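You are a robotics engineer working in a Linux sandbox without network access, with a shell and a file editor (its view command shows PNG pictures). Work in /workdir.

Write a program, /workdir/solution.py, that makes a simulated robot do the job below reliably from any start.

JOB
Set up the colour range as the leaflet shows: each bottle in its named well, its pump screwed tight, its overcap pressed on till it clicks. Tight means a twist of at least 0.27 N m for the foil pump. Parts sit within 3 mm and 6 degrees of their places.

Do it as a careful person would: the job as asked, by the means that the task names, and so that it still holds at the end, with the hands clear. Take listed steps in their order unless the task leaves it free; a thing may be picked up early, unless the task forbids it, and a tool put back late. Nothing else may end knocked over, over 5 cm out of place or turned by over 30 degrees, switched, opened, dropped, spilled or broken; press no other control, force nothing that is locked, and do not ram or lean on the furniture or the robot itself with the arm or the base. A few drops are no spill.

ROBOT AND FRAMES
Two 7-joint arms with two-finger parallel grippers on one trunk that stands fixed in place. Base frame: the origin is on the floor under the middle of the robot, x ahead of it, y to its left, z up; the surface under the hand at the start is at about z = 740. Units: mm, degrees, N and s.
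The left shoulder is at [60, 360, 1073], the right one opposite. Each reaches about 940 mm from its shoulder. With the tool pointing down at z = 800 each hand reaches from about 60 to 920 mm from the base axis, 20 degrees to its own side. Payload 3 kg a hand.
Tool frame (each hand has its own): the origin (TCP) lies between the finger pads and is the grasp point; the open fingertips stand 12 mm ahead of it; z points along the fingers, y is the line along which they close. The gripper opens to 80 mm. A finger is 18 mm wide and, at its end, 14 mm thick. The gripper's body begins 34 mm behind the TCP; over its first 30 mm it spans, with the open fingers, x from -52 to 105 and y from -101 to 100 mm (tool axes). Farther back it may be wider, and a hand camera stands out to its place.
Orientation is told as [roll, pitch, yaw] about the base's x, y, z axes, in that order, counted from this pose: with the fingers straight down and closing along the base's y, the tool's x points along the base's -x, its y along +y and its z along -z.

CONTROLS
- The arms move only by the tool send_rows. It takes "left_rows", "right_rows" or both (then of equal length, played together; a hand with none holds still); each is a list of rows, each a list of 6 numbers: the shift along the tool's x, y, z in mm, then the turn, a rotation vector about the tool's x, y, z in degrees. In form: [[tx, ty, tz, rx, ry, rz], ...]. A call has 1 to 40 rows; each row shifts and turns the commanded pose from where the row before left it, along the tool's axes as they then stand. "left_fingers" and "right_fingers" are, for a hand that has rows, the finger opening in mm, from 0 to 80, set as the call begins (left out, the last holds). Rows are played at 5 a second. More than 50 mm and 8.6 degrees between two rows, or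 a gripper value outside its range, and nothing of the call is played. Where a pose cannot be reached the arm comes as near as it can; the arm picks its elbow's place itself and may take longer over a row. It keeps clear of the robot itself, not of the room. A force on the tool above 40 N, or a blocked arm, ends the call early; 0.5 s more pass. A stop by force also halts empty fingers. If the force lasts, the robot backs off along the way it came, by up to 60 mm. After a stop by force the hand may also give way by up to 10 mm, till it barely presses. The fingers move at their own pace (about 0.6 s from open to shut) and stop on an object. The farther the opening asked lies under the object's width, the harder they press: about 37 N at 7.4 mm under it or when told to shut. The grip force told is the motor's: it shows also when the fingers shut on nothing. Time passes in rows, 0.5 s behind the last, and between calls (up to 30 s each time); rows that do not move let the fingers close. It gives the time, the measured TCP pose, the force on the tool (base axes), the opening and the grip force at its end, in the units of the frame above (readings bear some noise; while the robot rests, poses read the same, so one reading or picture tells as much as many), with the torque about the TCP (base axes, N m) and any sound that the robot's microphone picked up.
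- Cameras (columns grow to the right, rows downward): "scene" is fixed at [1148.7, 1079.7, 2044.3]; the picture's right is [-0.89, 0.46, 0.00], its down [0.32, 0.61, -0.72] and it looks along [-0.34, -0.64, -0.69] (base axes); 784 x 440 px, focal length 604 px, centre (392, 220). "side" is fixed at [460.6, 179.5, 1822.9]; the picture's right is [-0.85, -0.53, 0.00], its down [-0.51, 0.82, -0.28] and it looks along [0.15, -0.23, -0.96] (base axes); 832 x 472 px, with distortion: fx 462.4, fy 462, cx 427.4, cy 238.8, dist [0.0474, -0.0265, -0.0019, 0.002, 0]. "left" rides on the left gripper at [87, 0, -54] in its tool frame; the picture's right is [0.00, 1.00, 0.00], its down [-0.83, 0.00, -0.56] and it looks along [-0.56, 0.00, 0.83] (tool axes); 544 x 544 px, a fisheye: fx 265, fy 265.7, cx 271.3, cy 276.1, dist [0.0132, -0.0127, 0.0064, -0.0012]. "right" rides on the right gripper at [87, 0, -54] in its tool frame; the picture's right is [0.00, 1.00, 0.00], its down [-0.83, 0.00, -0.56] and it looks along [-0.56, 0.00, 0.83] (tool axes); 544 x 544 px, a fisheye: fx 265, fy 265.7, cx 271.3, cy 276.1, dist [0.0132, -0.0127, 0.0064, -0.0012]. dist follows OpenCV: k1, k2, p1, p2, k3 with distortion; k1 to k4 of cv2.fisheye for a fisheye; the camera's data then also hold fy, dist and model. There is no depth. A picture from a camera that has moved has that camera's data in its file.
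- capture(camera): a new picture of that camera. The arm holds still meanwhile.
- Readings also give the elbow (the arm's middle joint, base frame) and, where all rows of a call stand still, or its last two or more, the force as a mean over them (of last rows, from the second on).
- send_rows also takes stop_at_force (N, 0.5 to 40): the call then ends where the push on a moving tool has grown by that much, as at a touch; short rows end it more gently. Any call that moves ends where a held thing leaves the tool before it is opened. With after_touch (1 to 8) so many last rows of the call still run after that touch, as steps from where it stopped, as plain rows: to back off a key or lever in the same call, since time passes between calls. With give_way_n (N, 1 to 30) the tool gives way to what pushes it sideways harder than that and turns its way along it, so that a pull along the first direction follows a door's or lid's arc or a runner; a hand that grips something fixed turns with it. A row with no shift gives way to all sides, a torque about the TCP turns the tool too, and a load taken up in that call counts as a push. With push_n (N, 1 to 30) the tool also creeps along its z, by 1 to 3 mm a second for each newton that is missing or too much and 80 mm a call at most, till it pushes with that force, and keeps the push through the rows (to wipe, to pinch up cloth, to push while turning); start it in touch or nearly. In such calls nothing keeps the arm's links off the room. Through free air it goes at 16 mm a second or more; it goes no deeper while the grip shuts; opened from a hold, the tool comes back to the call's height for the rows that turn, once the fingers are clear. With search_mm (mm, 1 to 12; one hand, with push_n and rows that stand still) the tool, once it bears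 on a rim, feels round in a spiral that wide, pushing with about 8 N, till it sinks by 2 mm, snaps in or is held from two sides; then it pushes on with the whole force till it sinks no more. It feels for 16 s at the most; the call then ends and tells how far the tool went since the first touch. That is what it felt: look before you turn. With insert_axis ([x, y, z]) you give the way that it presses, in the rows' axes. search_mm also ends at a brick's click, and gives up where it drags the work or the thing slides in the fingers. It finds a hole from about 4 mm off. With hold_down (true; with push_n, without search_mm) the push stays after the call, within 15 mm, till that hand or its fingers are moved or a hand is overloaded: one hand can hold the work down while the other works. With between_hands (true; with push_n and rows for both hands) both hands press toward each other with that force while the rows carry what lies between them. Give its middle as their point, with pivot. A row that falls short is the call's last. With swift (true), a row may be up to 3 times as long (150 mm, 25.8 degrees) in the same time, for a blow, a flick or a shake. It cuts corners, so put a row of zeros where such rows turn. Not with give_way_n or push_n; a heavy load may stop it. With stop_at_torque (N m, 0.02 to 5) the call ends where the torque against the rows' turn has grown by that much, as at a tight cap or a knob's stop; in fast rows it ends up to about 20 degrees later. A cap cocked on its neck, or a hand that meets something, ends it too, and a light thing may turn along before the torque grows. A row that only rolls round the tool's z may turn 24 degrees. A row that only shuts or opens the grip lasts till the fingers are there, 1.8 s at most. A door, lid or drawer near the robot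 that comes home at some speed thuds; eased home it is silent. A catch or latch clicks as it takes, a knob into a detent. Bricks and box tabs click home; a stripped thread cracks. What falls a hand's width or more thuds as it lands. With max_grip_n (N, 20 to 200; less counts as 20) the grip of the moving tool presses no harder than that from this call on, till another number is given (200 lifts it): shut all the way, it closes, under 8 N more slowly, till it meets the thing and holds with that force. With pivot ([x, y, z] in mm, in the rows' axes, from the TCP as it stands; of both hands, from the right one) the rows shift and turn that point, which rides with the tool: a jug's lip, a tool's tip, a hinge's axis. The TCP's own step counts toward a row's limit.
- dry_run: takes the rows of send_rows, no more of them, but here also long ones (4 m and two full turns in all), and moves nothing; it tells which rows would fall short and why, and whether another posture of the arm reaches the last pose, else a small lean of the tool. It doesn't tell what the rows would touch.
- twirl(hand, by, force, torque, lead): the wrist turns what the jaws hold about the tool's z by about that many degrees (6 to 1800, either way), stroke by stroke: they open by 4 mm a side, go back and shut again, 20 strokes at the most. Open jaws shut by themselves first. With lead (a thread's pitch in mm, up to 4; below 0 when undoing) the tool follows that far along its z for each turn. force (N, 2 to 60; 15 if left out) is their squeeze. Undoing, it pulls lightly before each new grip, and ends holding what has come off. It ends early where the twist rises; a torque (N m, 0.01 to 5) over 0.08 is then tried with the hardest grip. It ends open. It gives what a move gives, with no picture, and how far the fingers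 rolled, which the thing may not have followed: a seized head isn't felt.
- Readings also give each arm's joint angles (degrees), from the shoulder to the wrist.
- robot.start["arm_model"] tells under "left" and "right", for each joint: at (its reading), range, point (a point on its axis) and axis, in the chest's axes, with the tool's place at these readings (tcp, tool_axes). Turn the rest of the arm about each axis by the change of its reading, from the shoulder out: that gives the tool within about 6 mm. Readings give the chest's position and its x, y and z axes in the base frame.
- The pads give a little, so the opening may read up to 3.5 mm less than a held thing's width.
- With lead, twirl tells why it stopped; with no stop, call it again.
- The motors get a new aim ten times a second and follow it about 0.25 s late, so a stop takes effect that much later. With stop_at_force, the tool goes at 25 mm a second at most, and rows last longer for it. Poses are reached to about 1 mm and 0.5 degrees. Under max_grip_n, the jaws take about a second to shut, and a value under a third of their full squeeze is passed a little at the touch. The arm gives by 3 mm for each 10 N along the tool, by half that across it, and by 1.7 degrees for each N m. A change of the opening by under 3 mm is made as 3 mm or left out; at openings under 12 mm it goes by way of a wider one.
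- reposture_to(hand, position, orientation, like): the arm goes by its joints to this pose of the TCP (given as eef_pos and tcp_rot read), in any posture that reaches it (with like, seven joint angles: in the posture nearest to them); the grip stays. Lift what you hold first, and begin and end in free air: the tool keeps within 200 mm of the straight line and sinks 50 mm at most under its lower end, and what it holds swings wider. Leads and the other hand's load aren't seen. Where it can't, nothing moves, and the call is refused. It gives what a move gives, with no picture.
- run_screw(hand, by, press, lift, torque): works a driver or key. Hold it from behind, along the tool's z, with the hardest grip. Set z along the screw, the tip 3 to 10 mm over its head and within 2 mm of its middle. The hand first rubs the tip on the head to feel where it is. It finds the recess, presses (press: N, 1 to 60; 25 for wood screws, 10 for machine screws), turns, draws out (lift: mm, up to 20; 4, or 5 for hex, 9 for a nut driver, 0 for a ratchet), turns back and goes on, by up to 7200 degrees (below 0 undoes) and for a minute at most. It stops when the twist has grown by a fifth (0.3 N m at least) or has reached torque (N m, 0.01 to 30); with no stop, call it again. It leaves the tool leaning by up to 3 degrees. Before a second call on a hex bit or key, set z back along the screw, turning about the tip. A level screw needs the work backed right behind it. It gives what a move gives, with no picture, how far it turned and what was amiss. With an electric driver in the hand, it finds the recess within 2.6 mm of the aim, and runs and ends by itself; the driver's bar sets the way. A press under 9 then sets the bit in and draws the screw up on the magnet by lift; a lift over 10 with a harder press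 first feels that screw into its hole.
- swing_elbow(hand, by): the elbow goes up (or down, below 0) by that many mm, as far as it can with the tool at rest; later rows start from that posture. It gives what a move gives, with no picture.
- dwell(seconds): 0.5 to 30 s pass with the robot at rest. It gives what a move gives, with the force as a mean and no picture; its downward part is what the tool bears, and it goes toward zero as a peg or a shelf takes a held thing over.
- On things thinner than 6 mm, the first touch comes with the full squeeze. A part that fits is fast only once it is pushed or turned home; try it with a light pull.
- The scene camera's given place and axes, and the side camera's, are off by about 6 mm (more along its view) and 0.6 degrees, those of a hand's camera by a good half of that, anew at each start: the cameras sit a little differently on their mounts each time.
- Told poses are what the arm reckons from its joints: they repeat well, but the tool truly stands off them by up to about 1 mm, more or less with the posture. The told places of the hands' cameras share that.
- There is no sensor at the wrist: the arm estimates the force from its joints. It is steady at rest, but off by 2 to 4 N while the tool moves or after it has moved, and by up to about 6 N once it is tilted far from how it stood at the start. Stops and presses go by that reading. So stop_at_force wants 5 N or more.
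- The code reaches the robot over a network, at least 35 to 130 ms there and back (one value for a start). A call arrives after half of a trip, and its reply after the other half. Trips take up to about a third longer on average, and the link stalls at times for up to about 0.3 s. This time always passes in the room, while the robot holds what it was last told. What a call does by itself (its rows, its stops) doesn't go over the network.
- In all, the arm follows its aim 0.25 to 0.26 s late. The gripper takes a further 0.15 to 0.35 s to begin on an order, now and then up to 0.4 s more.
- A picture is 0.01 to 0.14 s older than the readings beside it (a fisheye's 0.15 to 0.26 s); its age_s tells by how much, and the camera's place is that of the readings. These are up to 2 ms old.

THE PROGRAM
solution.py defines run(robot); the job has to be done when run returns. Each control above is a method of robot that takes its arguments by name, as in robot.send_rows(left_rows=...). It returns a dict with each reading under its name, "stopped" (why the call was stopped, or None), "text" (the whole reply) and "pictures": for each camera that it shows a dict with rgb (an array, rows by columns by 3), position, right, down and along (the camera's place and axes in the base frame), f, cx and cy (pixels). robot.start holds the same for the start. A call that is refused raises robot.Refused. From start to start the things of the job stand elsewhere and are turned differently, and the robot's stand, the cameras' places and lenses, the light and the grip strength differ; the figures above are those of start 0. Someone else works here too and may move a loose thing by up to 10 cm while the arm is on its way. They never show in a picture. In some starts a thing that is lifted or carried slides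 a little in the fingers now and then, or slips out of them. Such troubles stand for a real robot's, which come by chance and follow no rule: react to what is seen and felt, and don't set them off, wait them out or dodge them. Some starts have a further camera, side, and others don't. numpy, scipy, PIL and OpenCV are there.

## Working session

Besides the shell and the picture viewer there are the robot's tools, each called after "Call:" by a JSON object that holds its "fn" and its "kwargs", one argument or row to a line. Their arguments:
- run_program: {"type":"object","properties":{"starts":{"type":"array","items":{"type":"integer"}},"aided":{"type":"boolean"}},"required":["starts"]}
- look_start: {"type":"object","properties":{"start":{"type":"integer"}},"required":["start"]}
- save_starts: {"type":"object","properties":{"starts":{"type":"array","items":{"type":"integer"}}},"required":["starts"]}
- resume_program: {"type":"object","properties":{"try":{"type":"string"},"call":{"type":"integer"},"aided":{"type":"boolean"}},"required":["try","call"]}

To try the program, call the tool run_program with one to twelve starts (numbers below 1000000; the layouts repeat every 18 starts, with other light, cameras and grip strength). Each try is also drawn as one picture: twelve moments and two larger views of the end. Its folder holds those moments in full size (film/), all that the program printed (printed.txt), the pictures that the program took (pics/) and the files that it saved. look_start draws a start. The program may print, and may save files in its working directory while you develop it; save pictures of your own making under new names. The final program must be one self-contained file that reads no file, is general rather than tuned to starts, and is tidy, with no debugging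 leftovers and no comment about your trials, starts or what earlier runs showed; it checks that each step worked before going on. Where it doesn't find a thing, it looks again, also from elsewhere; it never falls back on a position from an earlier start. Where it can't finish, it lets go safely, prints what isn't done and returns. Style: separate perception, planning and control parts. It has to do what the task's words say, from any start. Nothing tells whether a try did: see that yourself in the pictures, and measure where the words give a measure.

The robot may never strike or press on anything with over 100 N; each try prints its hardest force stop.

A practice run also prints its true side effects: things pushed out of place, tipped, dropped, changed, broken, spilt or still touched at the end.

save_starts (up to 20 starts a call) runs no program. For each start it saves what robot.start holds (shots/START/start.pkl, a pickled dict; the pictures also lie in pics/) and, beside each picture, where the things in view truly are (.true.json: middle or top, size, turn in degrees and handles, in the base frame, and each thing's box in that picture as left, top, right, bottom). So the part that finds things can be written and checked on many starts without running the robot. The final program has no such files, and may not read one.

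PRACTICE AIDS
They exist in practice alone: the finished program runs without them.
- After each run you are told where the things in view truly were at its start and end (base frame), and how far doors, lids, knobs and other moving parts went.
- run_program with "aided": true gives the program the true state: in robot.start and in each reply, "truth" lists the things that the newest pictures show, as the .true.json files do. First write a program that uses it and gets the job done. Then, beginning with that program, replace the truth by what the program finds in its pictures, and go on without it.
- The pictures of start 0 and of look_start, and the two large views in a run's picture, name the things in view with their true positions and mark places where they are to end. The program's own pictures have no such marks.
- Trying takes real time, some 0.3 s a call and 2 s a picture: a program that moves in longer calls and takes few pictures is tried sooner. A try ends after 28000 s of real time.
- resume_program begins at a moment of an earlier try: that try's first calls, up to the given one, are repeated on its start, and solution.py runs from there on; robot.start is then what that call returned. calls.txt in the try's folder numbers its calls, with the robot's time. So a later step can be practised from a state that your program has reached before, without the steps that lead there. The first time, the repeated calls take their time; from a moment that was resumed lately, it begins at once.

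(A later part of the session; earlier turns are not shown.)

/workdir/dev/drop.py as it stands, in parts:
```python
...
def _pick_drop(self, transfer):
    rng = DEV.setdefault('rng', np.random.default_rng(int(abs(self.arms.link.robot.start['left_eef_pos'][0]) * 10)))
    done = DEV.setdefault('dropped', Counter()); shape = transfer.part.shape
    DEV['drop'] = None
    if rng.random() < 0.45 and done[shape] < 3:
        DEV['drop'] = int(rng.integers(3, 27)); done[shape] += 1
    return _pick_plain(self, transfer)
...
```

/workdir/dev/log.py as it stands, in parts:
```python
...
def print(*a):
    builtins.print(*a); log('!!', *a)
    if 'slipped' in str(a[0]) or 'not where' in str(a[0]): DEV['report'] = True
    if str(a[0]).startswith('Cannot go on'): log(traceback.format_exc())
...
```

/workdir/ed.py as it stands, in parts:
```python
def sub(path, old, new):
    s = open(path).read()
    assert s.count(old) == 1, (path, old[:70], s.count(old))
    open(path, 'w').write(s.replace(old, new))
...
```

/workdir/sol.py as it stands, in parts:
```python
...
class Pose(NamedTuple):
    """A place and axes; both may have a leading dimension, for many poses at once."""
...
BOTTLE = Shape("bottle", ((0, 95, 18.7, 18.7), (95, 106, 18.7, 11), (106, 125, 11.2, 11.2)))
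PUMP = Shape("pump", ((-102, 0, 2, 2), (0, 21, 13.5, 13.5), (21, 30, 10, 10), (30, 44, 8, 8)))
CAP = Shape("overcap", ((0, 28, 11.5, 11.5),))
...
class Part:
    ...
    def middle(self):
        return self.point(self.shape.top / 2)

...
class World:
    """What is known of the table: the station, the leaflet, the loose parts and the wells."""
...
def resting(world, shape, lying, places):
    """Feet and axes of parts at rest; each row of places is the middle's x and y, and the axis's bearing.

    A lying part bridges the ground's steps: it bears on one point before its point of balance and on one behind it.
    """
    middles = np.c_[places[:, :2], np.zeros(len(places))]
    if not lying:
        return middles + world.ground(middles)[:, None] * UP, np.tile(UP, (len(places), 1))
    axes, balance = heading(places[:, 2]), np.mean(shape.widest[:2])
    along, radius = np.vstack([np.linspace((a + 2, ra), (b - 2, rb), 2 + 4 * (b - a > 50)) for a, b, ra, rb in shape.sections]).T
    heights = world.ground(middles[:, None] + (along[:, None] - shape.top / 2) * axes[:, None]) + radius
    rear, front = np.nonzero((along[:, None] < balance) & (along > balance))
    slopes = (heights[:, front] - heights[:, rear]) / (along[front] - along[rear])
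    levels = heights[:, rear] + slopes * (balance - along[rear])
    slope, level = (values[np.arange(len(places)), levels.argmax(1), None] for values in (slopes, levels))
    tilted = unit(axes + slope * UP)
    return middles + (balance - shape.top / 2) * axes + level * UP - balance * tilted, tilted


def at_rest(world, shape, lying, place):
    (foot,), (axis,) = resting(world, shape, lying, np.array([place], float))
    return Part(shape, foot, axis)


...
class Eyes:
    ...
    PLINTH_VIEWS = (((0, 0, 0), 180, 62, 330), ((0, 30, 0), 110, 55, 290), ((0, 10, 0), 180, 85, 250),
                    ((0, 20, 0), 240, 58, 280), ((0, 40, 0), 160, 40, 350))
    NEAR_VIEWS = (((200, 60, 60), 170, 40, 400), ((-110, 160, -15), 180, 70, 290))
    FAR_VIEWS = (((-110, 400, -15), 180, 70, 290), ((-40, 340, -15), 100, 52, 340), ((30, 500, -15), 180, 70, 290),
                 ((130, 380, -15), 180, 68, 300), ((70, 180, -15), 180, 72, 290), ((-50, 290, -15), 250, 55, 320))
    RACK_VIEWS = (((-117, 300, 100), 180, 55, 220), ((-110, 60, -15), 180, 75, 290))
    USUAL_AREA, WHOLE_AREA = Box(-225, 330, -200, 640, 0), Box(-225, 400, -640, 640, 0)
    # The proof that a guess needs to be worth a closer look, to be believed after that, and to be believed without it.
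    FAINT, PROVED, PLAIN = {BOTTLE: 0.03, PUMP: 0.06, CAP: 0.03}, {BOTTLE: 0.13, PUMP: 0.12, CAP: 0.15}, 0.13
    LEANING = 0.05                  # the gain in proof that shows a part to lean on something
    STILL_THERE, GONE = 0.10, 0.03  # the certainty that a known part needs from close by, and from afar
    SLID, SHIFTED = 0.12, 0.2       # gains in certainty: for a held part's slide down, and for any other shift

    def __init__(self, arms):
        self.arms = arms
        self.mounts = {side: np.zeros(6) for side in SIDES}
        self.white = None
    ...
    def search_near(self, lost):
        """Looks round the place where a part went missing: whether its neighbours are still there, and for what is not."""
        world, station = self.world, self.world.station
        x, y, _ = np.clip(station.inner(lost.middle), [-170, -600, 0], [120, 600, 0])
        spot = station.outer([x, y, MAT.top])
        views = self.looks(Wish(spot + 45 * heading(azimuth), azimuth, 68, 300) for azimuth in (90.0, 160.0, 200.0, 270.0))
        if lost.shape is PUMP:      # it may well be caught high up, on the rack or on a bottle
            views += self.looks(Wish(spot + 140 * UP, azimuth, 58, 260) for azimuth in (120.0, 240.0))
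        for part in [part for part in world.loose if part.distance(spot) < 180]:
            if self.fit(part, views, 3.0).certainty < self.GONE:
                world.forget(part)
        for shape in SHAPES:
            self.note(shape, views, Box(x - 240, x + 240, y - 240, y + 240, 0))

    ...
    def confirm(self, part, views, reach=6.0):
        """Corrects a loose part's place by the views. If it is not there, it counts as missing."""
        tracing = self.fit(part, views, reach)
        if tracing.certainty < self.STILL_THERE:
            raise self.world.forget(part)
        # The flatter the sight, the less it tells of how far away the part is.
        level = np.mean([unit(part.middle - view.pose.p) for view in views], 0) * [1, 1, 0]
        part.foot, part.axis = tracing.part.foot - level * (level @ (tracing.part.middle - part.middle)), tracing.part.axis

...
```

```bash
cd /workdir; cat > e1.py <<'E'
from ed import *
f='src/b2_parts.py'
sub(f,'''    along, radius = np.vstack([np.linspace((a + 2, ra), (b - 2, rb), 2 + 4 * (b - a > 50)) for a, b, ra, rb in shape.sections]).T
''','''    bearers = [np.linspace((a + 2, ra), (b - 2, rb), 2 + 4 * (b - a > 50)) for a, b, ra, rb in shape.sections]
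    along, radius = np.vstack(bearers + [[(balance - 1, shape.radius), (balance + 1, shape.radius)]]).T
''')
f='src/e2_eyes.py'
sub(f,"{BOTTLE: 0.13, PUMP: 0.12, CAP: 0.15}","{BOTTLE: 0.1, PUMP: 0.12, CAP: 0.15}")
sub(f,'''        if tracing.certainty < self.STILL_THERE:
''','''        if tracing.certainty < self.STILL_THERE / (2 if part.colour == "clear" else 1):
''')
sub(f,"certainty < self.GONE:","certainty < self.GONE and part.colour != \"clear\":")
sub('dev/drop.py',"rng.random() < 0.45 and done[shape] < 3","rng.random() < 0.45 and done[shape] < (2 if shape is CAP else 3)")
E
python e1.py; python build.py dev/log.py dev/drop.py; python - <<'E'
from sol import *
w=World(Pose(np.array([0,0,775.]),np.eye(3)))
for x in (-200,-207,-212,-216,-220):
    p=at_rest(w,CAP,True,[x,100,180]); print(x,p.middle.round(1),p.axis.round(2))
for x in (60,90,110,130):
    p=at_rest(w,BOTTLE,True,[x,300,0]); print(x,p.middle.round(1),p.axis.round(2))
p=at_rest(w,PUMP,True,[-100,100,90]); print(p.middle.round(1),p.axis.round(2))
E
```

```text
2557 lines
-200 [-200.   100.   761.5] [-1.  0.  0.]
-207 [-207.   100.   761.5] [-1.  0.  0.]
-212 [-212.   100.   761.5] [-1.  0.  0.]
-216 [-216.   100.   756.5] [-0.92  0.   -0.38]
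-220 [-220.   100.   756.5] [-0.92  0.   -0.38]
60 [ 60.  300.  768.7] [1. 0. 0.]
90 [ 90.  300.  768.7] [1. 0. 0.]
110 [110.  300.  768.7] [1. 0. 0.]
130 [129.9 300.  763.2] [ 0.99  0.   -0.13]
[-100.   100.   763.5] [0. 1. 0.]
```

Call:
{"fn": "run_program", "kwargs": {
  "starts": [112,113,114,115,116,117],
  "aided": true
}}

```text
start 112: the program ran to its end; ended at 2862 s after 2049 calls; force stops 1, the hardest at 40 N; side effects: range dome on the floor; picture: runs/034_start112/film.png
truly, at the start (base frame, mm): display bottle middle [525.0, 3.0, 812.0], turned 80.0 degrees; display bottle middle [564.0, 472.0, 758.0], turned 0.0 degrees; display bottle middle [492.0, 92.0, 812.0], turned -17.0 degrees; display bottle middle [566.0, 118.0, 812.0], turned -147.0 degrees; display bottle middle [457.0, 194.0, 812.0], turned 55.0 degrees; foil pump middle [537.0, -226.0, 829.0], turned -90.0 degrees; pump overcap middle [473.0, 283.0, 761.0], turned 167.0 degrees; foil pump middle [537.0, -276.0, 829.0], turned -90.0 degrees; pump overcap middle [654.0, 361.0, 761.0], turned -86.0 degrees; foil pump middle [537.0, -326.0, 829.0], turned -90.0 degrees; pump overcap middle [562.0, 54.0, 761.0], turned 102.0 degrees; foil pump middle [537.0, -376.0, 829.0], turned -90.0 degrees; pump overcap middle [606.0, 189.0, 761.0], turned 160.0 degrees; foil pump middle [537.0, -426.0, 829.0], turned -90.0 degrees; pump overcap middle [565.0, 369.0, 761.0], turned 7.0 degrees; first foil pump head middle [537.0, -226.0, 901.0], slid to -0.0 (shut 0.0, open 5.0)
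truly, at the end (base frame, mm): display bottle middle [656.0, 98.0, 820.0], turned -9.0 degrees; display bottle middle [656.0, 34.0, 820.0], turned -85.0 degrees; display bottle middle [656.0, -29.0, 820.0], turned -158.0 degrees; display bottle middle [656.0, -93.0, 820.0], turned 67.0 degrees; display bottle middle [657.0, -158.0, 820.0], turned 98.0 degrees; foil pump middle [656.0, 98.0, 831.0], turned -72.0 degrees; pump overcap middle [656.0, 98.0, 901.0], turned -14.0 degrees; foil pump middle [656.0, 34.0, 831.0], turned 7.0 degrees; pump overcap middle [416.0, 148.0, 12.0], turned -91.0 degrees; foil pump middle [656.0, -29.0, 831.0], turned 19.0 degrees; pump overcap middle [657.0, -158.0, 901.0], turned -180.0 degrees; foil pump middle [656.0, -93.0, 831.0], turned -14.0 degrees; pump overcap middle [656.0, -29.0, 901.0], turned 60.0 degrees; foil pump middle [657.0, -158.0, 831.0], turned -167.0 degrees; pump overcap middle [656.0, -93.0, 901.0], turned -60.0 degrees
truly, parts that move: first foil pump head slides from 0 (shut) to 5 (open) mm: -0 at the start, -0 to -0 on the way, -0 at the end; third foil pump head slides from 0 (shut) to 5 (open) mm: -0 at the start, -0 to -0 on the way, -0 at the end; fifth foil pump head slides from 0 (shut) to 5 (open) mm: -0 at the start, -0 to -0 on the way, -0 at the end; second foil pump head slides from 0 (shut) to 5 (open) mm: -0 at the start, -0 to -0 on the way, -0 at the end; fourth foil pump head slides from 0 (shut) to 5 (open) mm: -0 at the start, -0 to -0 on the way, -0 at the end
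the blue bottle slipped out of the right hand; trying anew
the blue bottle slipped out of the right hand; trying anew
the clear bottle slipped out of the right hand; trying anew
the pump slipped out of the left hand; trying anew
the pump slipped out of the right hand; trying anew
the pump slipped out of the right hand; trying anew
the overcap is not where it was; trying anew
the overcap slipped out of the left hand; trying anew
the overcap is not where it was; trying anew
no overcap can be brought to the white well; trying anew
no overcap can be brought to the white well; trying anew
no overcap can be brought to the white well; trying anew
no overcap can be brought to the white well; trying anew
Not done: the white well has no clicked overcap.

start 113: the program ran to its end; ended at 472 s after 374 calls; force stops 0; side effects: range clear is still touched; picture: runs/034_start113/film.png
truly, at the start (base frame, mm): display bottle middle [539.0, -77.0, 812.0], turned -141.0 degrees; display bottle middle [712.0, 226.0, 812.0], turned 142.0 degrees; display bottle middle [593.0, 27.0, 812.0], turned -15.0 degrees; display bottle middle [875.0, 298.0, 758.0], turned 86.0 degrees; display bottle middle [710.0, 316.0, 812.0], turned 37.0 degrees; foil pump middle [587.0, -226.0, 829.0], turned -90.0 degrees; pump overcap middle [591.0, 365.0, 761.0], turned -131.0 degrees; foil pump middle [587.0, -276.0, 829.0], turned -90.0 degrees; pump overcap middle [506.0, 244.0, 761.0], turned 17.0 degrees; foil pump middle [587.0, -326.0, 829.0], turned -90.0 degrees; pump overcap middle [642.0, 246.0, 761.0], turned 82.0 degrees; foil pump middle [587.0, -376.0, 829.0], turned -90.0 degrees; pump overcap middle [508.0, 145.0, 761.0], turned 124.0 degrees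; foil pump middle [587.0, -426.0, 829.0], turned -90.0 degrees; pump overcap middle [691.0, 402.0, 761.0], turned -140.0 degrees; first foil pump head middle [587.0, -226.0, 901.0], slid to -0.0 (shut 0.0, open 5.0)
truly, at the end (base frame, mm): display bottle middle [706.0, 98.0, 820.0], turned -110.0 degrees; display bottle middle [705.0, 34.0, 820.0], turned 120.0 degrees; display bottle middle [704.0, -29.0, 820.0], turned -34.0 degrees; display bottle middle [705.0, -94.0, 820.0], turned -146.0 degrees; display bottle middle [710.0, 316.0, 1017.0], turned 37.0 degrees; foil pump middle [587.0, -226.0, 829.0], turned -90.0 degrees; pump overcap middle [591.0, 365.0, 761.0], turned -131.0 degrees; foil pump middle [587.0, -276.0, 829.0], turned -90.0 degrees; pump overcap middle [506.0, 244.0, 761.0], turned 17.0 degrees; foil pump middle [587.0, -326.0, 829.0], turned -90.0 degrees; pump overcap middle [642.0, 246.0, 761.0], turned 82.0 degrees; foil pump middle [587.0, -376.0, 829.0], turned -90.0 degrees; pump overcap middle [508.0, 145.0, 761.0], turned 124.0 degrees; foil pump middle [587.0, -426.0, 829.0], turned -90.0 degrees; pump overcap middle [691.0, 402.0, 761.0], turned -140.0 degrees; fifth foil pump head middle [587.0, -426.0, 901.0], slid to -0.0 (shut 0.0, open 5.0)
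truly, parts that move: first foil pump head slides from 0 (shut) to 5 (open) mm: -0 at the start, -0 to -0 on the way, -0 at the end; third foil pump head slides from 0 (shut) to 5 (open) mm: -0 at the start, -0 to -0 on the way, -0 at the end; fifth foil pump head slides from 0 (shut) to 5 (open) mm: -0 at the start, -0 to -0 on the way, -0 at the end
ng anew
reposture_to was refused: it found no way there; nothing moved; trying anew
reposture_to was refused: it found no way there; nothing moved; trying anew
reposture_to was refused: it found no way there; nothing moved; trying anew
reposture_to was refused: it found no way there; nothing moved; trying anew
reposture_to was refused: it found no way there; nothing moved; trying anew
reposture_to was refused: it found no way there; nothing moved; trying anew
reposture_to was refused: it found no way there; nothing moved; trying anew
reposture_to was refused: it found no way there; nothing moved; trying anew
reposture_to was refused: it found no way there; nothing moved; trying anew
reposture_to was refused: it found no way there; nothing moved; trying anew
reposture_to was refused: it found no way there; nothing moved; trying anew
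reposture_to was refused: it found no way there; nothing moved; trying anew
reposture_to was refused: it found no way there; nothing moved; trying anew
reposture_to was refused: it found no way there; nothing moved; trying anew
reposture_to was refused: it found no way there; nothing moved; trying anew
reposture_to was refused: it found no way there; nothing moved; trying anew
reposture_to was refused: it found no way there; nothing moved; trying anew
reposture_to was refused: it found no way there; nothing moved; trying anew
reposture_to was refused: it found no way there; nothing moved; trying anew
reposture_to was refused: it found no way there; nothing moved; trying anew
reposture_to was refused: it found no way there; nothing moved; trying anew
reposture_to was refused: it found no way there; nothing moved; trying anew
reposture_to was refused: it found no way there; nothing moved; trying anew
reposture_to was refused: it found no way there; nothing moved; trying anew
reposture_to was refused: it found no way there; nothing moved; trying anew
reposture_to was refused: it found no way there; nothing moved; trying anew
reposture_to was refused: it found no way there; nothing moved; trying anew
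reposture_to was refused: it found no way there; nothing moved; trying anew
reposture_to was refused: it found no way there; nothing moved
reposture_to was refused: it found no way there; nothing moved
reposture_to was refused: it found no way there; nothing moved
Not done: the black well has no tight pump; the white well has no tight pump; the blue well has no tight pump; the amber well has no tight pump; the clear well has no bottle.

start 114: the program ran to its end; ended at 3485 s after 2516 calls; force stops 0; side effects: range pump on the floor; picture: runs/034_start114/film.png
truly, at the start (base frame, mm): display bottle middle [808.0, 220.0, 812.0], turned -35.0 degrees; display bottle middle [511.0, 307.0, 812.0], turned -9.0 degrees; display bottle middle [688.0, 244.0, 812.0], turned -45.0 degrees; display bottle middle [569.0, 241.0, 812.0], turned 156.0 degrees; display bottle middle [790.0, 77.0, 812.0], turned -113.0 degrees; foil pump middle [587.0, -276.0, 829.0], turned -90.0 degrees; pump overcap middle [622.0, 272.0, 761.0], turned -156.0 degrees; foil pump middle [587.0, -326.0, 829.0], turned -90.0 degrees; pump overcap middle [514.0, 171.0, 761.0], turned -116.0 degrees; foil pump middle [587.0, -376.0, 829.0], turned -90.0 degrees; pump overcap middle [658.0, 182.0, 761.0], turned 151.0 degrees; foil pump middle [587.0, -426.0, 829.0], turned -90.0 degrees; pump overcap middle [588.0, -3.0, 761.0], turned 15.0 degrees; foil pump middle [587.0, -476.0, 829.0], turned -90.0 degrees; pump overcap middle [616.0, -94.0, 761.0], turned -163.0 degrees; first foil pump head middle [587.0, -276.0, 901.0], slid to -0.0 (shut 0.0, open 5.0)
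truly, at the end (base frame, mm): display bottle middle [706.0, 48.0, 820.0], turned -163.0 degrees; display bottle middle [705.0, -15.0, 820.0], turned -24.0 degrees; display bottle middle [705.0, -79.0, 820.0], turned -166.0 degrees; display bottle middle [705.0, -143.0, 820.0], turned 34.0 degrees; display bottle middle [705.0, -206.0, 820.0], turned 143.0 degrees; foil pump middle [706.0, 48.0, 831.0], turned 60.0 degrees; pump overcap middle [705.0, -143.0, 901.0], turned 67.0 degrees; foil pump middle [231.0, -129.0, 14.0], turned -56.0 degrees; pump overcap middle [705.0, -79.0, 901.0], turned 59.0 degrees; foil pump middle [705.0, -79.0, 831.0], turned -15.0 degrees; pump overcap middle [705.0, -206.0, 901.0], turned -164.0 degrees; foil pump middle [705.0, -143.0, 831.0], turned 36.0 degrees; pump overcap middle [583.0, 15.0, 761.0], turned 105.0 degrees; foil pump middle [705.0, -206.0, 831.0], turned -63.0 degrees; pump overcap middle [706.0, 48.0, 901.0], turned -165.0 degrees
truly, parts that move: first foil pump head slides from 0 (shut) to 5 (open) mm: -0 at the start, -0 to -0 on the way, -0 at the end; third foil pump head slides from 0 (shut) to 5 (open) mm: -0 at the start, -0 to -0 on the way, -0 at the end; fourth foil pump head slides from 0 (shut) to 5 (open) mm: -0 at the start, -0 to -0 on the way, -0 at the end; second foil pump head slides from 0 (shut) to 5 (open) mm: -0 at the start, -0 to -0 on the way, -0 at the end; fifth foil pump head slides from 0 (shut) to 5 (open) mm: -0 at the start, -0 to -0 on the way, -0 at the end
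the clear bottle slipped out of the left hand; trying anew
the pump slipped out of the right hand; trying anew
the pump slipped out of the right hand; trying anew
the pump slipped out of the right hand; trying anew
the pump is not where it was; trying anew
no pump can be brought to the white well; trying anew
no pump can be brought to the white well; trying anew
the overcap slipped out of the left hand; trying anew
the overcap slipped out of the left hand; trying anew
Not done: the white well has no tight pump.

start 115: the program ran to its end; ended at 2436 s after 1680 calls; force stops 0; side effects: none; picture: runs/034_start115/film.png
truly, at the start (base frame, mm): display bottle middle [478.0, 131.0, 812.0], turned -11.0 degrees; display bottle middle [699.0, 346.0, 812.0], turned -84.0 degrees; display bottle middle [504.0, 276.0, 812.0], turned 12.0 degrees; display bottle middle [481.0, 68.0, 812.0], turned -154.0 degrees; display bottle middle [547.0, 397.0, 812.0], turned 66.0 degrees; foil pump middle [487.0, -226.0, 829.0], turned -90.0 degrees; pump overcap middle [425.0, 87.0, 761.0], turned 25.0 degrees; foil pump middle [487.0, -276.0, 829.0], turned -90.0 degrees; pump overcap middle [691.0, 135.0, 761.0], turned -172.0 degrees; foil pump middle [487.0, -326.0, 829.0], turned -90.0 degrees; pump overcap middle [645.0, 197.0, 761.0], turned -85.0 degrees; foil pump middle [487.0, -376.0, 829.0], turned -90.0 degrees; pump overcap middle [447.0, 9.0, 761.0], turned -64.0 degrees; foil pump middle [487.0, -426.0, 829.0], turned -90.0 degrees; pump overcap middle [474.0, -117.0, 761.0], turned 27.0 degrees; second foil pump head middle [487.0, -276.0, 901.0], slid to -0.0 (shut 0.0, open 5.0)
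truly, at the end (base frame, mm): display bottle middle [604.0, 98.0, 820.0], turned 141.0 degrees; display bottle middle [604.0, 35.0, 820.0], turned 138.0 degrees; display bottle middle [605.0, -30.0, 820.0], turned 13.0 degrees; display bottle middle [605.0, -94.0, 820.0], turned 65.0 degrees; display bottle middle [605.0, -157.0, 820.0], turned 40.0 degrees; foil pump middle [604.0, 98.0, 831.0], turned -23.0 degrees; pump overcap middle [605.0, -157.0, 901.0], turned 129.0 degrees; foil pump middle [604.0, 35.0, 831.0], turned -89.0 degrees; pump overcap middle [605.0, -30.0, 901.0], turned -165.0 degrees; foil pump middle [605.0, -157.0, 831.0], turned 91.0 degrees; pump overcap middle [673.0, 225.0, 764.0], turned -110.0 degrees; foil pump middle [605.0, -30.0, 831.0], turned -6.0 degrees; pump overcap middle [604.0, 98.0, 901.0], turned 66.0 degrees; foil pump middle [605.0, -94.0, 831.0], turned -81.0 degrees; pump overcap middle [474.0, -117.0, 761.0], turned 27.0 degrees; pump hanger middle [487.0, -326.0, 808.0], turned -90.0 degrees
truly, parts that move: second foil pump head slides from 0 (shut) to 5 (open) mm: -0 at the start, -0 to -0 on the way, -0 at the end; first foil pump head slides from 0 (shut) to 5 (open) mm: -0 at the start, -0 to -0 on the way, -0 at the end; third foil pump head slides from 0 (shut) to 5 (open) mm: -0 at the start, -0 to -0 on the way, -0 at the end; fifth foil pump head slides from 0 (shut) to 5 (open) mm: -0 at the start, -0 to -0 on the way, -0 at the end; fourth foil pump head slides from 0 (shut) to 5 (open) mm: -0 at the start, -0 to -0 on the way, -0 at the end
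the black bottle slipped out of the right hand; trying anew
the black bottle slipped out of the right hand; trying anew
the blue bottle slipped out of the right hand; trying anew
the black bottle slipped out of the right hand; trying anew
the pump slipped out of the right hand; trying anew
the overcap slipped out of the left hand; trying anew
the overcap slipped out of the right hand; trying anew
the overcap does not go over the pump at the white well, so it must be upside down; trying anew
the overcap does not go over the pump at the amber well, so it must be upside down; trying anew
the overcap slipped out of the right hand; trying anew
no overcap can be brought to the white well; trying anew
no overcap can be brought to the white well; trying anew
no overcap can be brought to the amber well; trying anew
no overcap can be brought to the amber well; trying anew
no overcap can be brought to the white well; trying anew
no overcap can be brought to the white well; trying anew
no overcap can be brought to the amber well; trying anew
no overcap can be brought to the amber well; trying anew
Not done: the white well has no clicked overcap; the amber well has no clicked overcap.

start 116: the program ran to its end; ended at 1446 s after 1012 calls; force stops 0; side effects: none; picture: runs/034_start116/film.png
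truly, at the start (base frame, mm): display bottle middle [460.0, 188.0, 812.0], turned -165.0 degrees; display bottle middle [689.0, 338.0, 812.0], turned 135.0 degrees; display bottle middle [669.0, 234.0, 812.0], turned -140.0 degrees; display bottle middle [451.0, 457.0, 812.0], turned 45.0 degrees; display bottle middle [500.0, 94.0, 812.0], turned 38.0 degrees; foil pump middle [487.0, -176.0, 829.0], turned -90.0 degrees; pump overcap middle [433.0, 264.0, 761.0], turned -161.0 degrees; foil pump middle [487.0, -226.0, 829.0], turned -90.0 degrees; pump overcap middle [589.0, 350.0, 761.0], turned -92.0 degrees; foil pump middle [487.0, -276.0, 829.0], turned -90.0 degrees; pump overcap middle [484.0, -3.0, 761.0], turned -74.0 degrees; foil pump middle [487.0, -326.0, 829.0], turned -90.0 degrees; pump overcap middle [681.0, 179.0, 761.0], turned -146.0 degrees; foil pump middle [487.0, -376.0, 829.0], turned -90.0 degrees; pump overcap middle [674.0, 15.0, 761.0], turned -168.0 degrees; first foil pump head middle [487.0, -176.0, 901.0], slid to -0.0 (shut 0.0, open 5.0)
truly, at the end (base frame, mm): display bottle middle [606.0, 148.0, 820.0], turned 150.0 degrees; display bottle middle [606.0, 84.0, 820.0], turned -9.0 degrees; display bottle middle [606.0, 20.0, 820.0], turned 89.0 degrees; display bottle middle [605.0, -44.0, 820.0], turned -83.0 degrees; display bottle middle [606.0, -108.0, 820.0], turned -68.0 degrees; foil pump middle [606.0, 84.0, 831.0], turned -63.0 degrees; pump overcap middle [606.0, 84.0, 901.0], turned 105.0 degrees; foil pump middle [606.0, 20.0, 831.0], turned -79.0 degrees; pump overcap middle [605.0, -44.0, 901.0], turned -165.0 degrees; foil pump middle [605.0, -44.0, 831.0], turned -63.0 degrees; pump overcap middle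 [606.0, -108.0, 901.0], turned -74.0 degrees; foil pump middle [606.0, -108.0, 831.0], turned -5.0 degrees; pump overcap middle [681.0, 179.0, 761.0], turned -146.0 degrees; foil pump middle [525.0, -302.0, 764.0], turned -35.0 degrees; pump overcap middle [606.0, 20.0, 901.0], turned -166.0 degrees; pump hanger middle [487.0, -276.0, 808.0], turned -90.0 degrees
truly, parts that move: first foil pump head slides from 0 (shut) to 5 (open) mm: -0 at the start, -0 to -0 on the way, -0 at the end; third foil pump head slides from 0 (shut) to 5 (open) mm: -0 at the start, -0 to -0 on the way, -0 at the end; fifth foil pump head slides from 0 (shut) to 5 (open) mm: -0 at the start, -0 to -0 on the way, -0 at the end; second foil pump head slides from 0 (shut) to 5 (open) mm: -0 at the start, -0 to -0 on the way, -0 at the end; fourth foil pump head slides from 0 (shut) to 5 (open) mm: -0 at the start, -0 to -0 on the way, -0 at the end
the black bottle slipped out of the right hand; trying anew
the pump slipped out of the left hand; trying anew
the pump slipped out of the left hand; trying anew
the pump slipped out of the right hand; trying anew
no pump can be brought to the black well; trying anew
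no pump can be brought to the black well; trying anew
no pump can be brought to the black well; trying anew
Not done: the black well has no tight pump.

start 117: the program ran to its end; ended at 2982 s after 2118 calls; force stops 0; side effects: range dome on the floor; range dome on the floor; picture: runs/034_start117/film.png
truly, at the start (base frame, mm): display bottle middle [478.0, 291.0, 812.0], turned 104.0 degrees; display bottle middle [554.0, -74.0, 812.0], turned 94.0 degrees; display bottle middle [488.0, 190.0, 812.0], turned 27.0 degrees; display bottle middle [667.0, 239.0, 812.0], turned 47.0 degrees; display bottle middle [558.0, 161.0, 812.0], turned -59.0 degrees; foil pump middle [537.0, -326.0, 829.0], turned -90.0 degrees; pump overcap middle [716.0, 52.0, 761.0], turned 154.0 degrees; foil pump middle [537.0, -376.0, 829.0], turned -90.0 degrees; pump overcap middle [489.0, -52.0, 761.0], turned 9.0 degrees; foil pump middle [537.0, -426.0, 829.0], turned -90.0 degrees; pump overcap middle [644.0, 159.0, 761.0], turned 104.0 degrees; foil pump middle [537.0, -476.0, 829.0], turned -90.0 degrees; pump overcap middle [518.0, -203.0, 761.0], turned -167.0 degrees; foil pump middle [537.0, -526.0, 829.0], turned -90.0 degrees; pump overcap middle [532.0, 89.0, 761.0], turned -147.0 degrees; first foil pump head middle [537.0, -326.0, 901.0], slid to -0.0 (shut 0.0, open 5.0)
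truly, at the end (base frame, mm): display bottle middle [656.0, -2.0, 820.0], turned -48.0 degrees; display bottle middle [655.0, -66.0, 820.0], turned 101.0 degrees; display bottle middle [655.0, -129.0, 820.0], turned -102.0 degrees; display bottle middle [655.0, -194.0, 820.0], turned -36.0 degrees; display bottle middle [655.0, -258.0, 820.0], turned 132.0 degrees; foil pump middle [630.0, -58.0, 789.0], turned -58.0 degrees; pump overcap middle [-21.0, 711.0, 12.0], turned 120.0 degrees; foil pump middle [655.0, -129.0, 831.0], turned -154.0 degrees; pump overcap middle [655.0, -258.0, 901.0], turned -60.0 degrees; foil pump middle [655.0, -194.0, 831.0], turned 67.0 degrees; pump overcap middle [656.0, -2.0, 901.0], turned -31.0 degrees; foil pump middle [655.0, -258.0, 831.0], turned 22.0 degrees; pump overcap middle [115.0, -66.0, 12.0], turned -126.0 degrees; foil pump middle [656.0, -2.0, 831.0], turned 48.0 degrees; pump overcap middle [655.0, -194.0, 901.0], turned 151.0 degrees; pump hanger middle [537.0, -426.0, 808.0], turned -90.0 degrees
truly, parts that move: first foil pump head slides from 0 (shut) to 5 (open) mm: -0 at the start, -0 to -0 on the way, -0 at the end; third foil pump head slides from 0 (shut) to 5 (open) mm: -0 at the start, -0 to -0 on the way, -0 at the end; fourth foil pump head slides from 0 (shut) to 5 (open) mm: -0 at the start, -0 to -0 on the way, -0 at the end; fifth foil pump head slides from 0 (shut) to 5 (open) mm: -0 at the start, -0 to -0 on the way, -0 at the end; second foil pump head slides from 0 (shut) to 5 (open) mm: -0 at the start, -0 to -0 on the way, -0 at the end
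the overcap is not where it was; trying anew
the blue bottle slipped out of the right hand; trying anew
the clear bottle slipped out of the right hand; trying anew
the pump slipped out of the right hand; trying anew
the pump slipped out of the right hand; trying anew
the pump is not where it was; trying anew
the pump slipped out of the left hand; trying anew
no pump can be brought to the white well; trying anew
no pump can be brought to the white well; trying anew
no pump can be brought to the white well; trying anew
no pump can be brought to the white well; trying anew
the overcap is not where it was; trying anew
the overcap slipped out of the left hand; trying anew
the overcap is not where it was; trying anew
the overcap is not where it was; trying anew
solution.py:1791: UserWarning: Gimbal lock detected. Setting third angle to zero since it is not possible to uniquely determine all angles.
  self.straighten(hand)
no overcap is found for the blue well; trying anew
no overcap is found for the blue well; trying anew
no overcap is found for the blue well; trying anew
no overcap is found for the blue well; trying anew
Not done: the white well has no tight pump; the blue well has no clicked overcap.
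```

```bash
cd /workdir; awk '/^> stand_bottle clear/{f=1} f' runs/034_start113/log.txt | sed -E 's/ t [0-9.]+//; s/ F \[.*g [0-9.]+//' | cut -c1-200 | head -36
```

```text
> stand_bottle clear
>> pick T(clear bottle@[709.9, 316.0, 812.5]ax[0.0, 0.0, 1.0] -> [704.9, -158.0, 820.5] left phi -30 cost 1.1)
   327 r 3  p [705.2, -93.3, 970.9] r [  0. -52.  90.] q7 -104  
   328 r 18  p [330.0, -430.2, 1189.7] r [ 0. -0. -0.] q7 -30  
   330 l 17 {'fingers': 42.0} p [710.8, 315.5, 929.8] r [ -0. -30. -60.] q7 -59  
   above left q [ 126.  -40. -123.  115.  -11.   28.  -59.] elbow [255.0, 511.0, 1287.0] cost 0.0
   pic 66 left
   refit clear bottle@[709.5, 315.8, 812.5]ax[0.0, 0.0, 1.0] moved [-0.3, -0.2, 0.0] q 0.17 proof 0.16 true-err [-0.5, -0.2, 0.5] tilt 0 yaw 37.0
   333 l 3  p [709.8, 315.3, 901.2] r [ -0. -30. -60.] q7 -59  
   pic 67 left
   refit clear bottle@[710.1, 315.7, 812.5]ax[0.0, 0.0, 1.0] moved [0.6, -0.1, 0.0] q 0.28 proof 0.28 true-err [0.1, -0.3, 0.5] tilt 0 yaw 37.0
   336 l 1  p [710.0, 315.3, 897.1] r [ -0. -30. -60.] q7 -59  
   337 l 7 {'force': 7.0} p [709.9, 315.4, 871.3] r [ -0. -30. -60.] q7 -59  
   338 l 4 {'n': 20.0, 'fingers': 0.0} p [710.2, 316.2, 871.5] r [  0. -30. -60.] q7 -58  
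   339 l 4 {'n': 200.0, 'fingers': 0.0} p [710.2, 316.2, 871.5] r [  0. -30. -60.] q7 -58  
   340 l 2  p [710.1, 316.2, 891.2] r [  0. -30. -60.] q7 -58 true-err [0.4, 0.3, 0.2] tilt 0 yaw 37.0 
>> insert clear
   elbow_up left [ 129.  -43. -126.  116.  -14.   24.  -58.] -> [  37.   35.  -41.  110.   71.   49. -109.]
   341 l 9  p [710.3, 316.1, 1076.4] r [  0. -30. -60.] q7 -57 true-err [0.6, 0.2, 0.4] tilt 0 yaw 37.0 
   elbow_up left [ 114.  -29. -107.  110.   -4.   44.  -57.] -> [ 25.  13. -28. 108.  41.  53. -85.]
!! reposture_to was refused: it found no way there; nothing moved; trying anew
> refuge clear bottle@[29.3, 0.0, 51.2]ax[-0.5, 0.0, -0.87]
> put_down bottle@[589.8, 159.9, 812.5]ax[0.0, 0.0, 1.0]
   elbow_up left [ 114.  -29. -107.  110.   -4.   44.  -57.] -> [ 25.  13. -28. 108.  41.  53. -85.]
   elbow_up left [ 114.  -29. -107.  110.   -4.   44.  -57.] -> [ 25.  13. -28. 108.  41.  53. -85.]
!! reposture_to was refused: it found no way there; nothing moved; trying anew
> refuge clear bottle@[29.3, 0.0, 51.2]ax[-0.5, 0.0, -0.87]
> put_down bottle@[589.8, 159.9, 812.5]ax[0.0, 0.0, 1.0]
   elbow_up left [ 114.  -29. -107.  110.   -4.   44.  -57.] -> [ 25.  13. -28. 108.  41.  53. -85.]
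   elbow_up left [ 114.  -29. -107.  110.   -4.   44.  -57.] -> [ 25.  13. -28. 108.  41.  53. -85.]
!! reposture_to was refused: it found no way there; nothing moved; trying anew
> refuge clear bottle@[29.3, 0.0, 51.2]ax[-0.5, 0.0, -0.87]
> put_down bottle@[589.8, 159.9, 812.5]ax[0.0, 0.0, 1.0]
   elbow_up left [ 114.  -29. -107.  110.   -4.   44.  -57.] -> [ 25.  13. -28. 108.  41.  53. -85.]
   elbow_up left [ 114.  -29. -107.  110.   -4.   44.  -57.] -> [ 25.  13. -28. 108.  41.  53. -85.]
!! reposture_to was refused: it found no way there; nothing moved; trying anew
```

```bash
cd /workdir; for s in 112 114 115 116 117; do echo == $s; grep -nE "^!!" runs/034_start$s/log.txt | grep -v "slipped\|Not done" | sed -E 's/@\[[^]]*\]ax/ ax/; s/; trying anew//; s/UNFOUND (pump overcap|foil pump|display bottle) \[[^]]*\]/UNFOUND \1/' | cut -c1-130 | uniq -f1 | head -30; done
```

```text
== 112
162:!! INJECT bottle [-87.9, 2.8, 72.9]
194:!! found bottle ax[0.0, 0.0, 1.0] local [-73.4, 3.5, 37.5] true-err [-0.6, -0.3, 0.5] tilt 0 yaw -37.0
215:!! INJECT bottle [0.1, -0.4, 78.6]
248:!! found bottle ax[0.0, 0.0, 1.0] local [-0.6, 0.0, 45.5] true-err [-0.8, 0.3, 0.5] tilt 0 yaw -69.0
296:!! INJECT bottle [-140.5, 154.3, 55.9]
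329:!! found bottle ax[0.0, 0.0, 1.0] local [-141.2, 129.7, 37.5] true-err [1.5, 0.9, 0.5] tilt 0 yaw 54.0
408:!! INJECT pump [-52.3, -88.1, 267.2]
480:!! UNFOUND foil pump local [-214.7, 24.8, -11.0] tilt 90 yaw -132.0 [748.0, 779.0]
593:!! found pump ax[0.75, -0.67, 0.0] local [-171.8, -15.1, -11.5] true-err [-0.3, -1.3, -0.5] tilt 90 yaw -132.0
609:!! INJECT pump [-118.0, -247.0, 211.4]
649:!! found pump ax[0.0, 0.0, 1.0] local [-118.8, -245.5, 112.0] true-err [0.1, 0.7, 0.0] tilt 0 yaw -90.0
664:!! INJECT pump [-119.1, -246.3, 223.2]
704:!! found pump ax[0.0, 0.0, 1.0] local [-122.8, -244.4, 112.0] true-err [0.1, 0.8, 0.0] tilt 0 yaw -116.0
1237:!! the overcap is not where it was
1272:!! found overcap ax[0.1, -0.99, 0.0] local [-153.1, 268.5, -13.5] true-err [0.4, -0.3, -0.5] tilt 90 yaw 6.0
1356:!! INJECT overcap [-79.1, 129.0, 52.1]
1437:!! UNFOUND pump overcap local [-238.6, 177.8, -763.0] tilt 90 yaw -91.0 [-1.0, 24.0]
1825:!! found overcap ax[-0.24, 0.97, 0.0] local [-68.3, -172.0, -13.5] true-err [25.6, -252.7, 0.5] tilt 90 yaw 100.0
1836:!! the overcap is not where it was
1906:!! found overcap ax[0.0, 0.0, 1.0] local [-63.0, -191.4, -11.0] true-err [30.9, -272.2, 3.0] tilt 90 yaw 100.0
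1907:!! UNFOUND pump overcap local [-238.6, 177.8, -763.0] tilt 90 yaw -91.0 [-1.0, 24.0]
2116:!! no overcap can be brought to the white well
== 114
218:!! INJECT bottle [1.1, -127.9, 145.1]
252:!! found bottle ax[0.0, 0.0, 1.0] local [0.0, -128.0, 45.5] true-err [0.2, -1.3, 0.5] tilt 0 yaw -113.0
388:!! INJECT pump [-48.0, -145.7, 278.4]
481:!! found pump ax[1.0, 0.0, 0.0] local [-157.0, -1.7, -11.5] true-err [0.9, -0.4, -0.5] tilt 90 yaw -90.0
515:!! found overcap ax[0.89, 0.45, 0.0] local [-108.1, 40.6, -13.5] true-err [-0.2, -0.9, -0.5] tilt 90 yaw -64.0
534:!! found overcap ax[-0.97, -0.26, 0.0] local [-120.9, 94.4, -13.5] true-err [0.8, -1.2, 0.5] tilt 90 yaw 105.0
550:!! INJECT pump [-118.7, -295.8, 189.2]
588:!! found pump ax[0.0, 0.0, 1.0] local [-118.9, -295.8, 112.0] true-err [-0.3, -1.4, 0.0] tilt 0 yaw -90.0
864:!! INJECT pump [-156.7, -0.5, 91.8]
932:!! UNFOUND foil pump local [-471.9, -5.7, -731.0] tilt 118 yaw -94.0 [-1.0, 90.0]
1257:!! found pump ax[-0.68, -0.53, 0.51] local [-164.5, -116.9, 64.6] true-err [-124.7, -24.0, -20.8] tilt 0 yaw 36.0
1265:!! the pump is not where it was
1347:!! UNFOUND foil pump local [-470.0, -33.7, -739.0] tilt 112 yaw -70.0 [-3.0, 76.0]
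1993:!! found pump ax[0.13, 0.99, 0.12] local [-40.2, -62.3, -3.3] true-err [-47.4, 6.2, -66.1] tilt 0 yaw -63.0
1995:!! no pump can be brought to the white well
2104:!! INJECT overcap [-38.0, 167.6, 59.1]
2187:!! found overcap ax[-0.53, -0.85, 0.0] local [-130.8, 200.6, -13.5] true-err [0.7, -0.9, -0.5] tilt 90 yaw 148.0
2188:!! UNFOUND foil pump local [-474.0, -47.7, -761.0] tilt 90 yaw -56.0 [-3.0, 30.0]
2219:!! INJECT overcap [-132.6, 201.3, 66.6]
2259:!! found overcap ax[0.26, 0.97, 0.0] local [-138.3, 157.6, -13.5] true-err [0.3, -1.0, -0.5] tilt 90 yaw 165.0
2260:!! UNFOUND foil pump local [-474.0, -47.7, -761.0] tilt 90 yaw -56.0 [-3.0, 30.0]
== 115
89:!! INJECT bottle [-86.8, 150.8, 76.9]
125:!! found bottle ax[0.0, 0.0, 1.0] local [-73.9, 147.1, 37.5] true-err [0.6, 0.2, 0.5] tilt 0 yaw -11.0
143:!! INJECT bottle [-59.6, 143.7, 78.5]
196:!! found bottle ax[-1.0, 0.06, 0.0] local [-123.0, 233.7, -6.3] true-err [0.5, 0.8, -0.3] tilt 90 yaw -94.0
197:!! UNFOUND pump overcap local [-189.5, 123.9, -13.0] tilt 90 yaw 88.0 [746.0, 777.0]
246:!! INJECT bottle [-30.5, 168.7, 78.9]
287:!! found bottle ax[-0.01, 1.0, 0.0] local [-31.4, 258.2, -6.3] true-err [1.1, 0.3, -0.3] tilt 90 yaw 0.0
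288:!! UNFOUND pump overcap local [-189.5, 123.9, -13.0] tilt 90 yaw 88.0 [746.0, 777.0]
484:!! found bottle ax[-0.98, 0.18, 0.0] local [-99.6, 254.2, -6.3] true-err [-0.1, 1.3, -0.3] tilt 90 yaw -101.0
504:!! found overcap ax[-1.0, 0.04, 0.0] local [-189.6, 124.4, -13.5] true-err [-0.1, 0.4, -0.5] tilt 90 yaw 88.0
787:!! UNFOUND foil pump local [-159.6, 21.9, -11.0] tilt 90 yaw 92.0 [749.0, 778.0]
864:!! found pump ax[1.0, 0.05, 0.0] local [-102.0, 24.4, -11.5] true-err [-0.4, -0.2, -0.5] tilt 90 yaw 92.0
1244:!! INJECT overcap [-6.4, 199.9, 37.7]
1337:!! found overcap ax[0.0, 0.0, 1.0] local [30.0, 176.7, -11.0] true-err [-0.5, -0.1, 0.0] tilt 180 yaw -83.0
1411:!! INJECT overcap [-86.3, 105.8, 109.7]
1515:!! found overcap ax[0.0, 0.0, 1.0] local [-106.8, 136.0, -11.0] true-err [-0.2, 0.1, 0.0] tilt 180 yaw -50.0
1558:!! the overcap does not go over the pump at the white well, so it must be upside down
1662:!! the overcap does not go over the pump at the amber well, so it must be upside down
1732:!! found overcap ax[-0.48, 0.88, 0.0] local [-102.3, 275.3, -13.5] true-err [0.1, 0.4, -0.5] tilt 90 yaw -151.0
1793:!! no overcap can be brought to the white well
1799:!! no overcap can be brought to the amber well
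1805:!! no overcap can be brought to the white well
1811:!! no overcap can be brought to the amber well
== 116
117:!! INJECT bottle [0.3, 127.7, 78.4]
151:!! found bottle ax[0.0, 0.0, 1.0] local [0.4, 128.6, 45.5] true-err [-0.3, 0.0, 0.5] tilt 0 yaw 165.0
355:!! found pump ax[0.0, 0.0, 1.0] local [-118.5, -195.3, 112.0] true-err [-0.1, -0.3, 0.0] tilt 0 yaw -90.0
370:!! INJECT pump [-118.2, -194.9, 156.5]
410:!! found pump ax[0.0, 0.0, 1.0] local [-118.3, -195.6, 112.0] true-err [0.1, -0.5, 0.0] tilt 0 yaw -90.0
786:!! INJECT pump [13.7, -196.1, 301.6]
829:!! found pump ax[0.57, 0.82, 0.0] local [-48.5, -274.3, -11.5] true-err [-0.7, 0.2, -0.5] tilt 90 yaw -35.0
832:!! no pump can be brought to the black well
== 117
82:!! the overcap is not where it was
115:!! found overcap ax[-0.59, -0.81, 0.0] local [100.5, 102.7, -13.5] true-err [0.3, -0.1, 0.5] tilt 89 yaw 144.0
218:!! INJECT bottle [-127.1, 201.5, 77.1]
253:!! found bottle ax[0.0, 0.0, 1.0] local [-118.4, 182.8, 37.5] true-err [-0.4, -0.6, 0.5] tilt 0 yaw 22.0
335:!! INJECT bottle [-115.3, -40.7, 76.8]
369:!! found bottle ax[0.0, 0.0, 1.0] local [-115.4, -46.0, 37.5] true-err [-0.9, -0.4, 0.5] tilt 0 yaw -105.0
444:!! UNFOUND pump overcap local [-402.0, 252.9, -763.0] tilt 90 yaw -129.0 [0.0, 23.0]
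672:!! INJECT pump [-118.0, -196.2, 200.4]
711:!! found pump ax[0.0, 0.0, 1.0] local [-123.2, -196.2, 112.0] true-err [0.1, -0.6, 0.0] tilt 0 yaw -90.0
729:!! UNFOUND pump overcap local [-402.0, 252.9, -763.0] tilt 90 yaw -129.0 [0.0, 23.0]
748:!! INJECT pump [-13.7, -59.4, 279.5]
790:!! found pump ax[0.75, -0.66, 0.0] local [-125.3, 147.1, -11.5] true-err [-1.0, -0.9, -0.5] tilt 90 yaw -132.0
821:!! UNFOUND display bottle local [8.3, 65.6, 47.0] tilt 9 yaw 109.0 [757.0, 887.0]
822:!! UNFOUND pump overcap local [-677.0, 840.5, -763.0] tilt 90 yaw 120.0 [-3.0, 26.0]
823:!! UNFOUND pump overcap local [-539.7, 63.7, -763.0] tilt 90 yaw -126.0 [-4.0, 27.0]
872:!! the pump is not where it was
908:!! found pump ax[0.84, 0.54, 0.0] local [24.5, 104.2, 13.5] true-err [-0.5, 0.3, -0.5] tilt 90 yaw -57.0
922:!! UNFOUND display bottle local [13.3, 65.6, 47.0] tilt 14 yaw 101.0 [757.0, 888.0]
923:!! UNFOUND pump overcap local [-677.0, 840.5, -763.0] tilt 90 yaw 120.0 [-3.0, 26.0]
924:!! UNFOUND pump overcap local [-539.7, 63.7, -763.0] tilt 90 yaw -126.0 [-4.0, 27.0]
948:!! INJECT pump [-25.4, 370.2, 51.0]
992:!! found pump ax[1.0, -0.01, 0.0] local [-37.2, 369.6, -11.5] true-err [0.0, -0.6, -0.5] tilt 90 yaw -90.0
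1026:!! UNFOUND display bottle local [13.3, 65.6, 47.0] tilt 14 yaw 101.0 [757.0, 888.0]
1027:!! UNFOUND pump overcap local [-677.0, 840.5, -763.0] tilt 90 yaw 120.0 [-3.0, 26.0]
1028:!! UNFOUND pump overcap local [-539.7, 63.7, -763.0] tilt 90 yaw -126.0 [-4.0, 27.0]
1374:!! no pump can be brought to the white well
1650:!! the overcap is not where it was
1702:!! UNFOUND pump overcap local [-677.0, 840.5, -763.0] tilt 90 yaw 120.0 [-3.0, 26.0]
1703:!! UNFOUND pump overcap local [-539.7, 63.7, -763.0] tilt 90 yaw -126.0 [-4.0, 27.0]
1720:!! INJECT overcap [-26.9, 147.2, 167.8]
```

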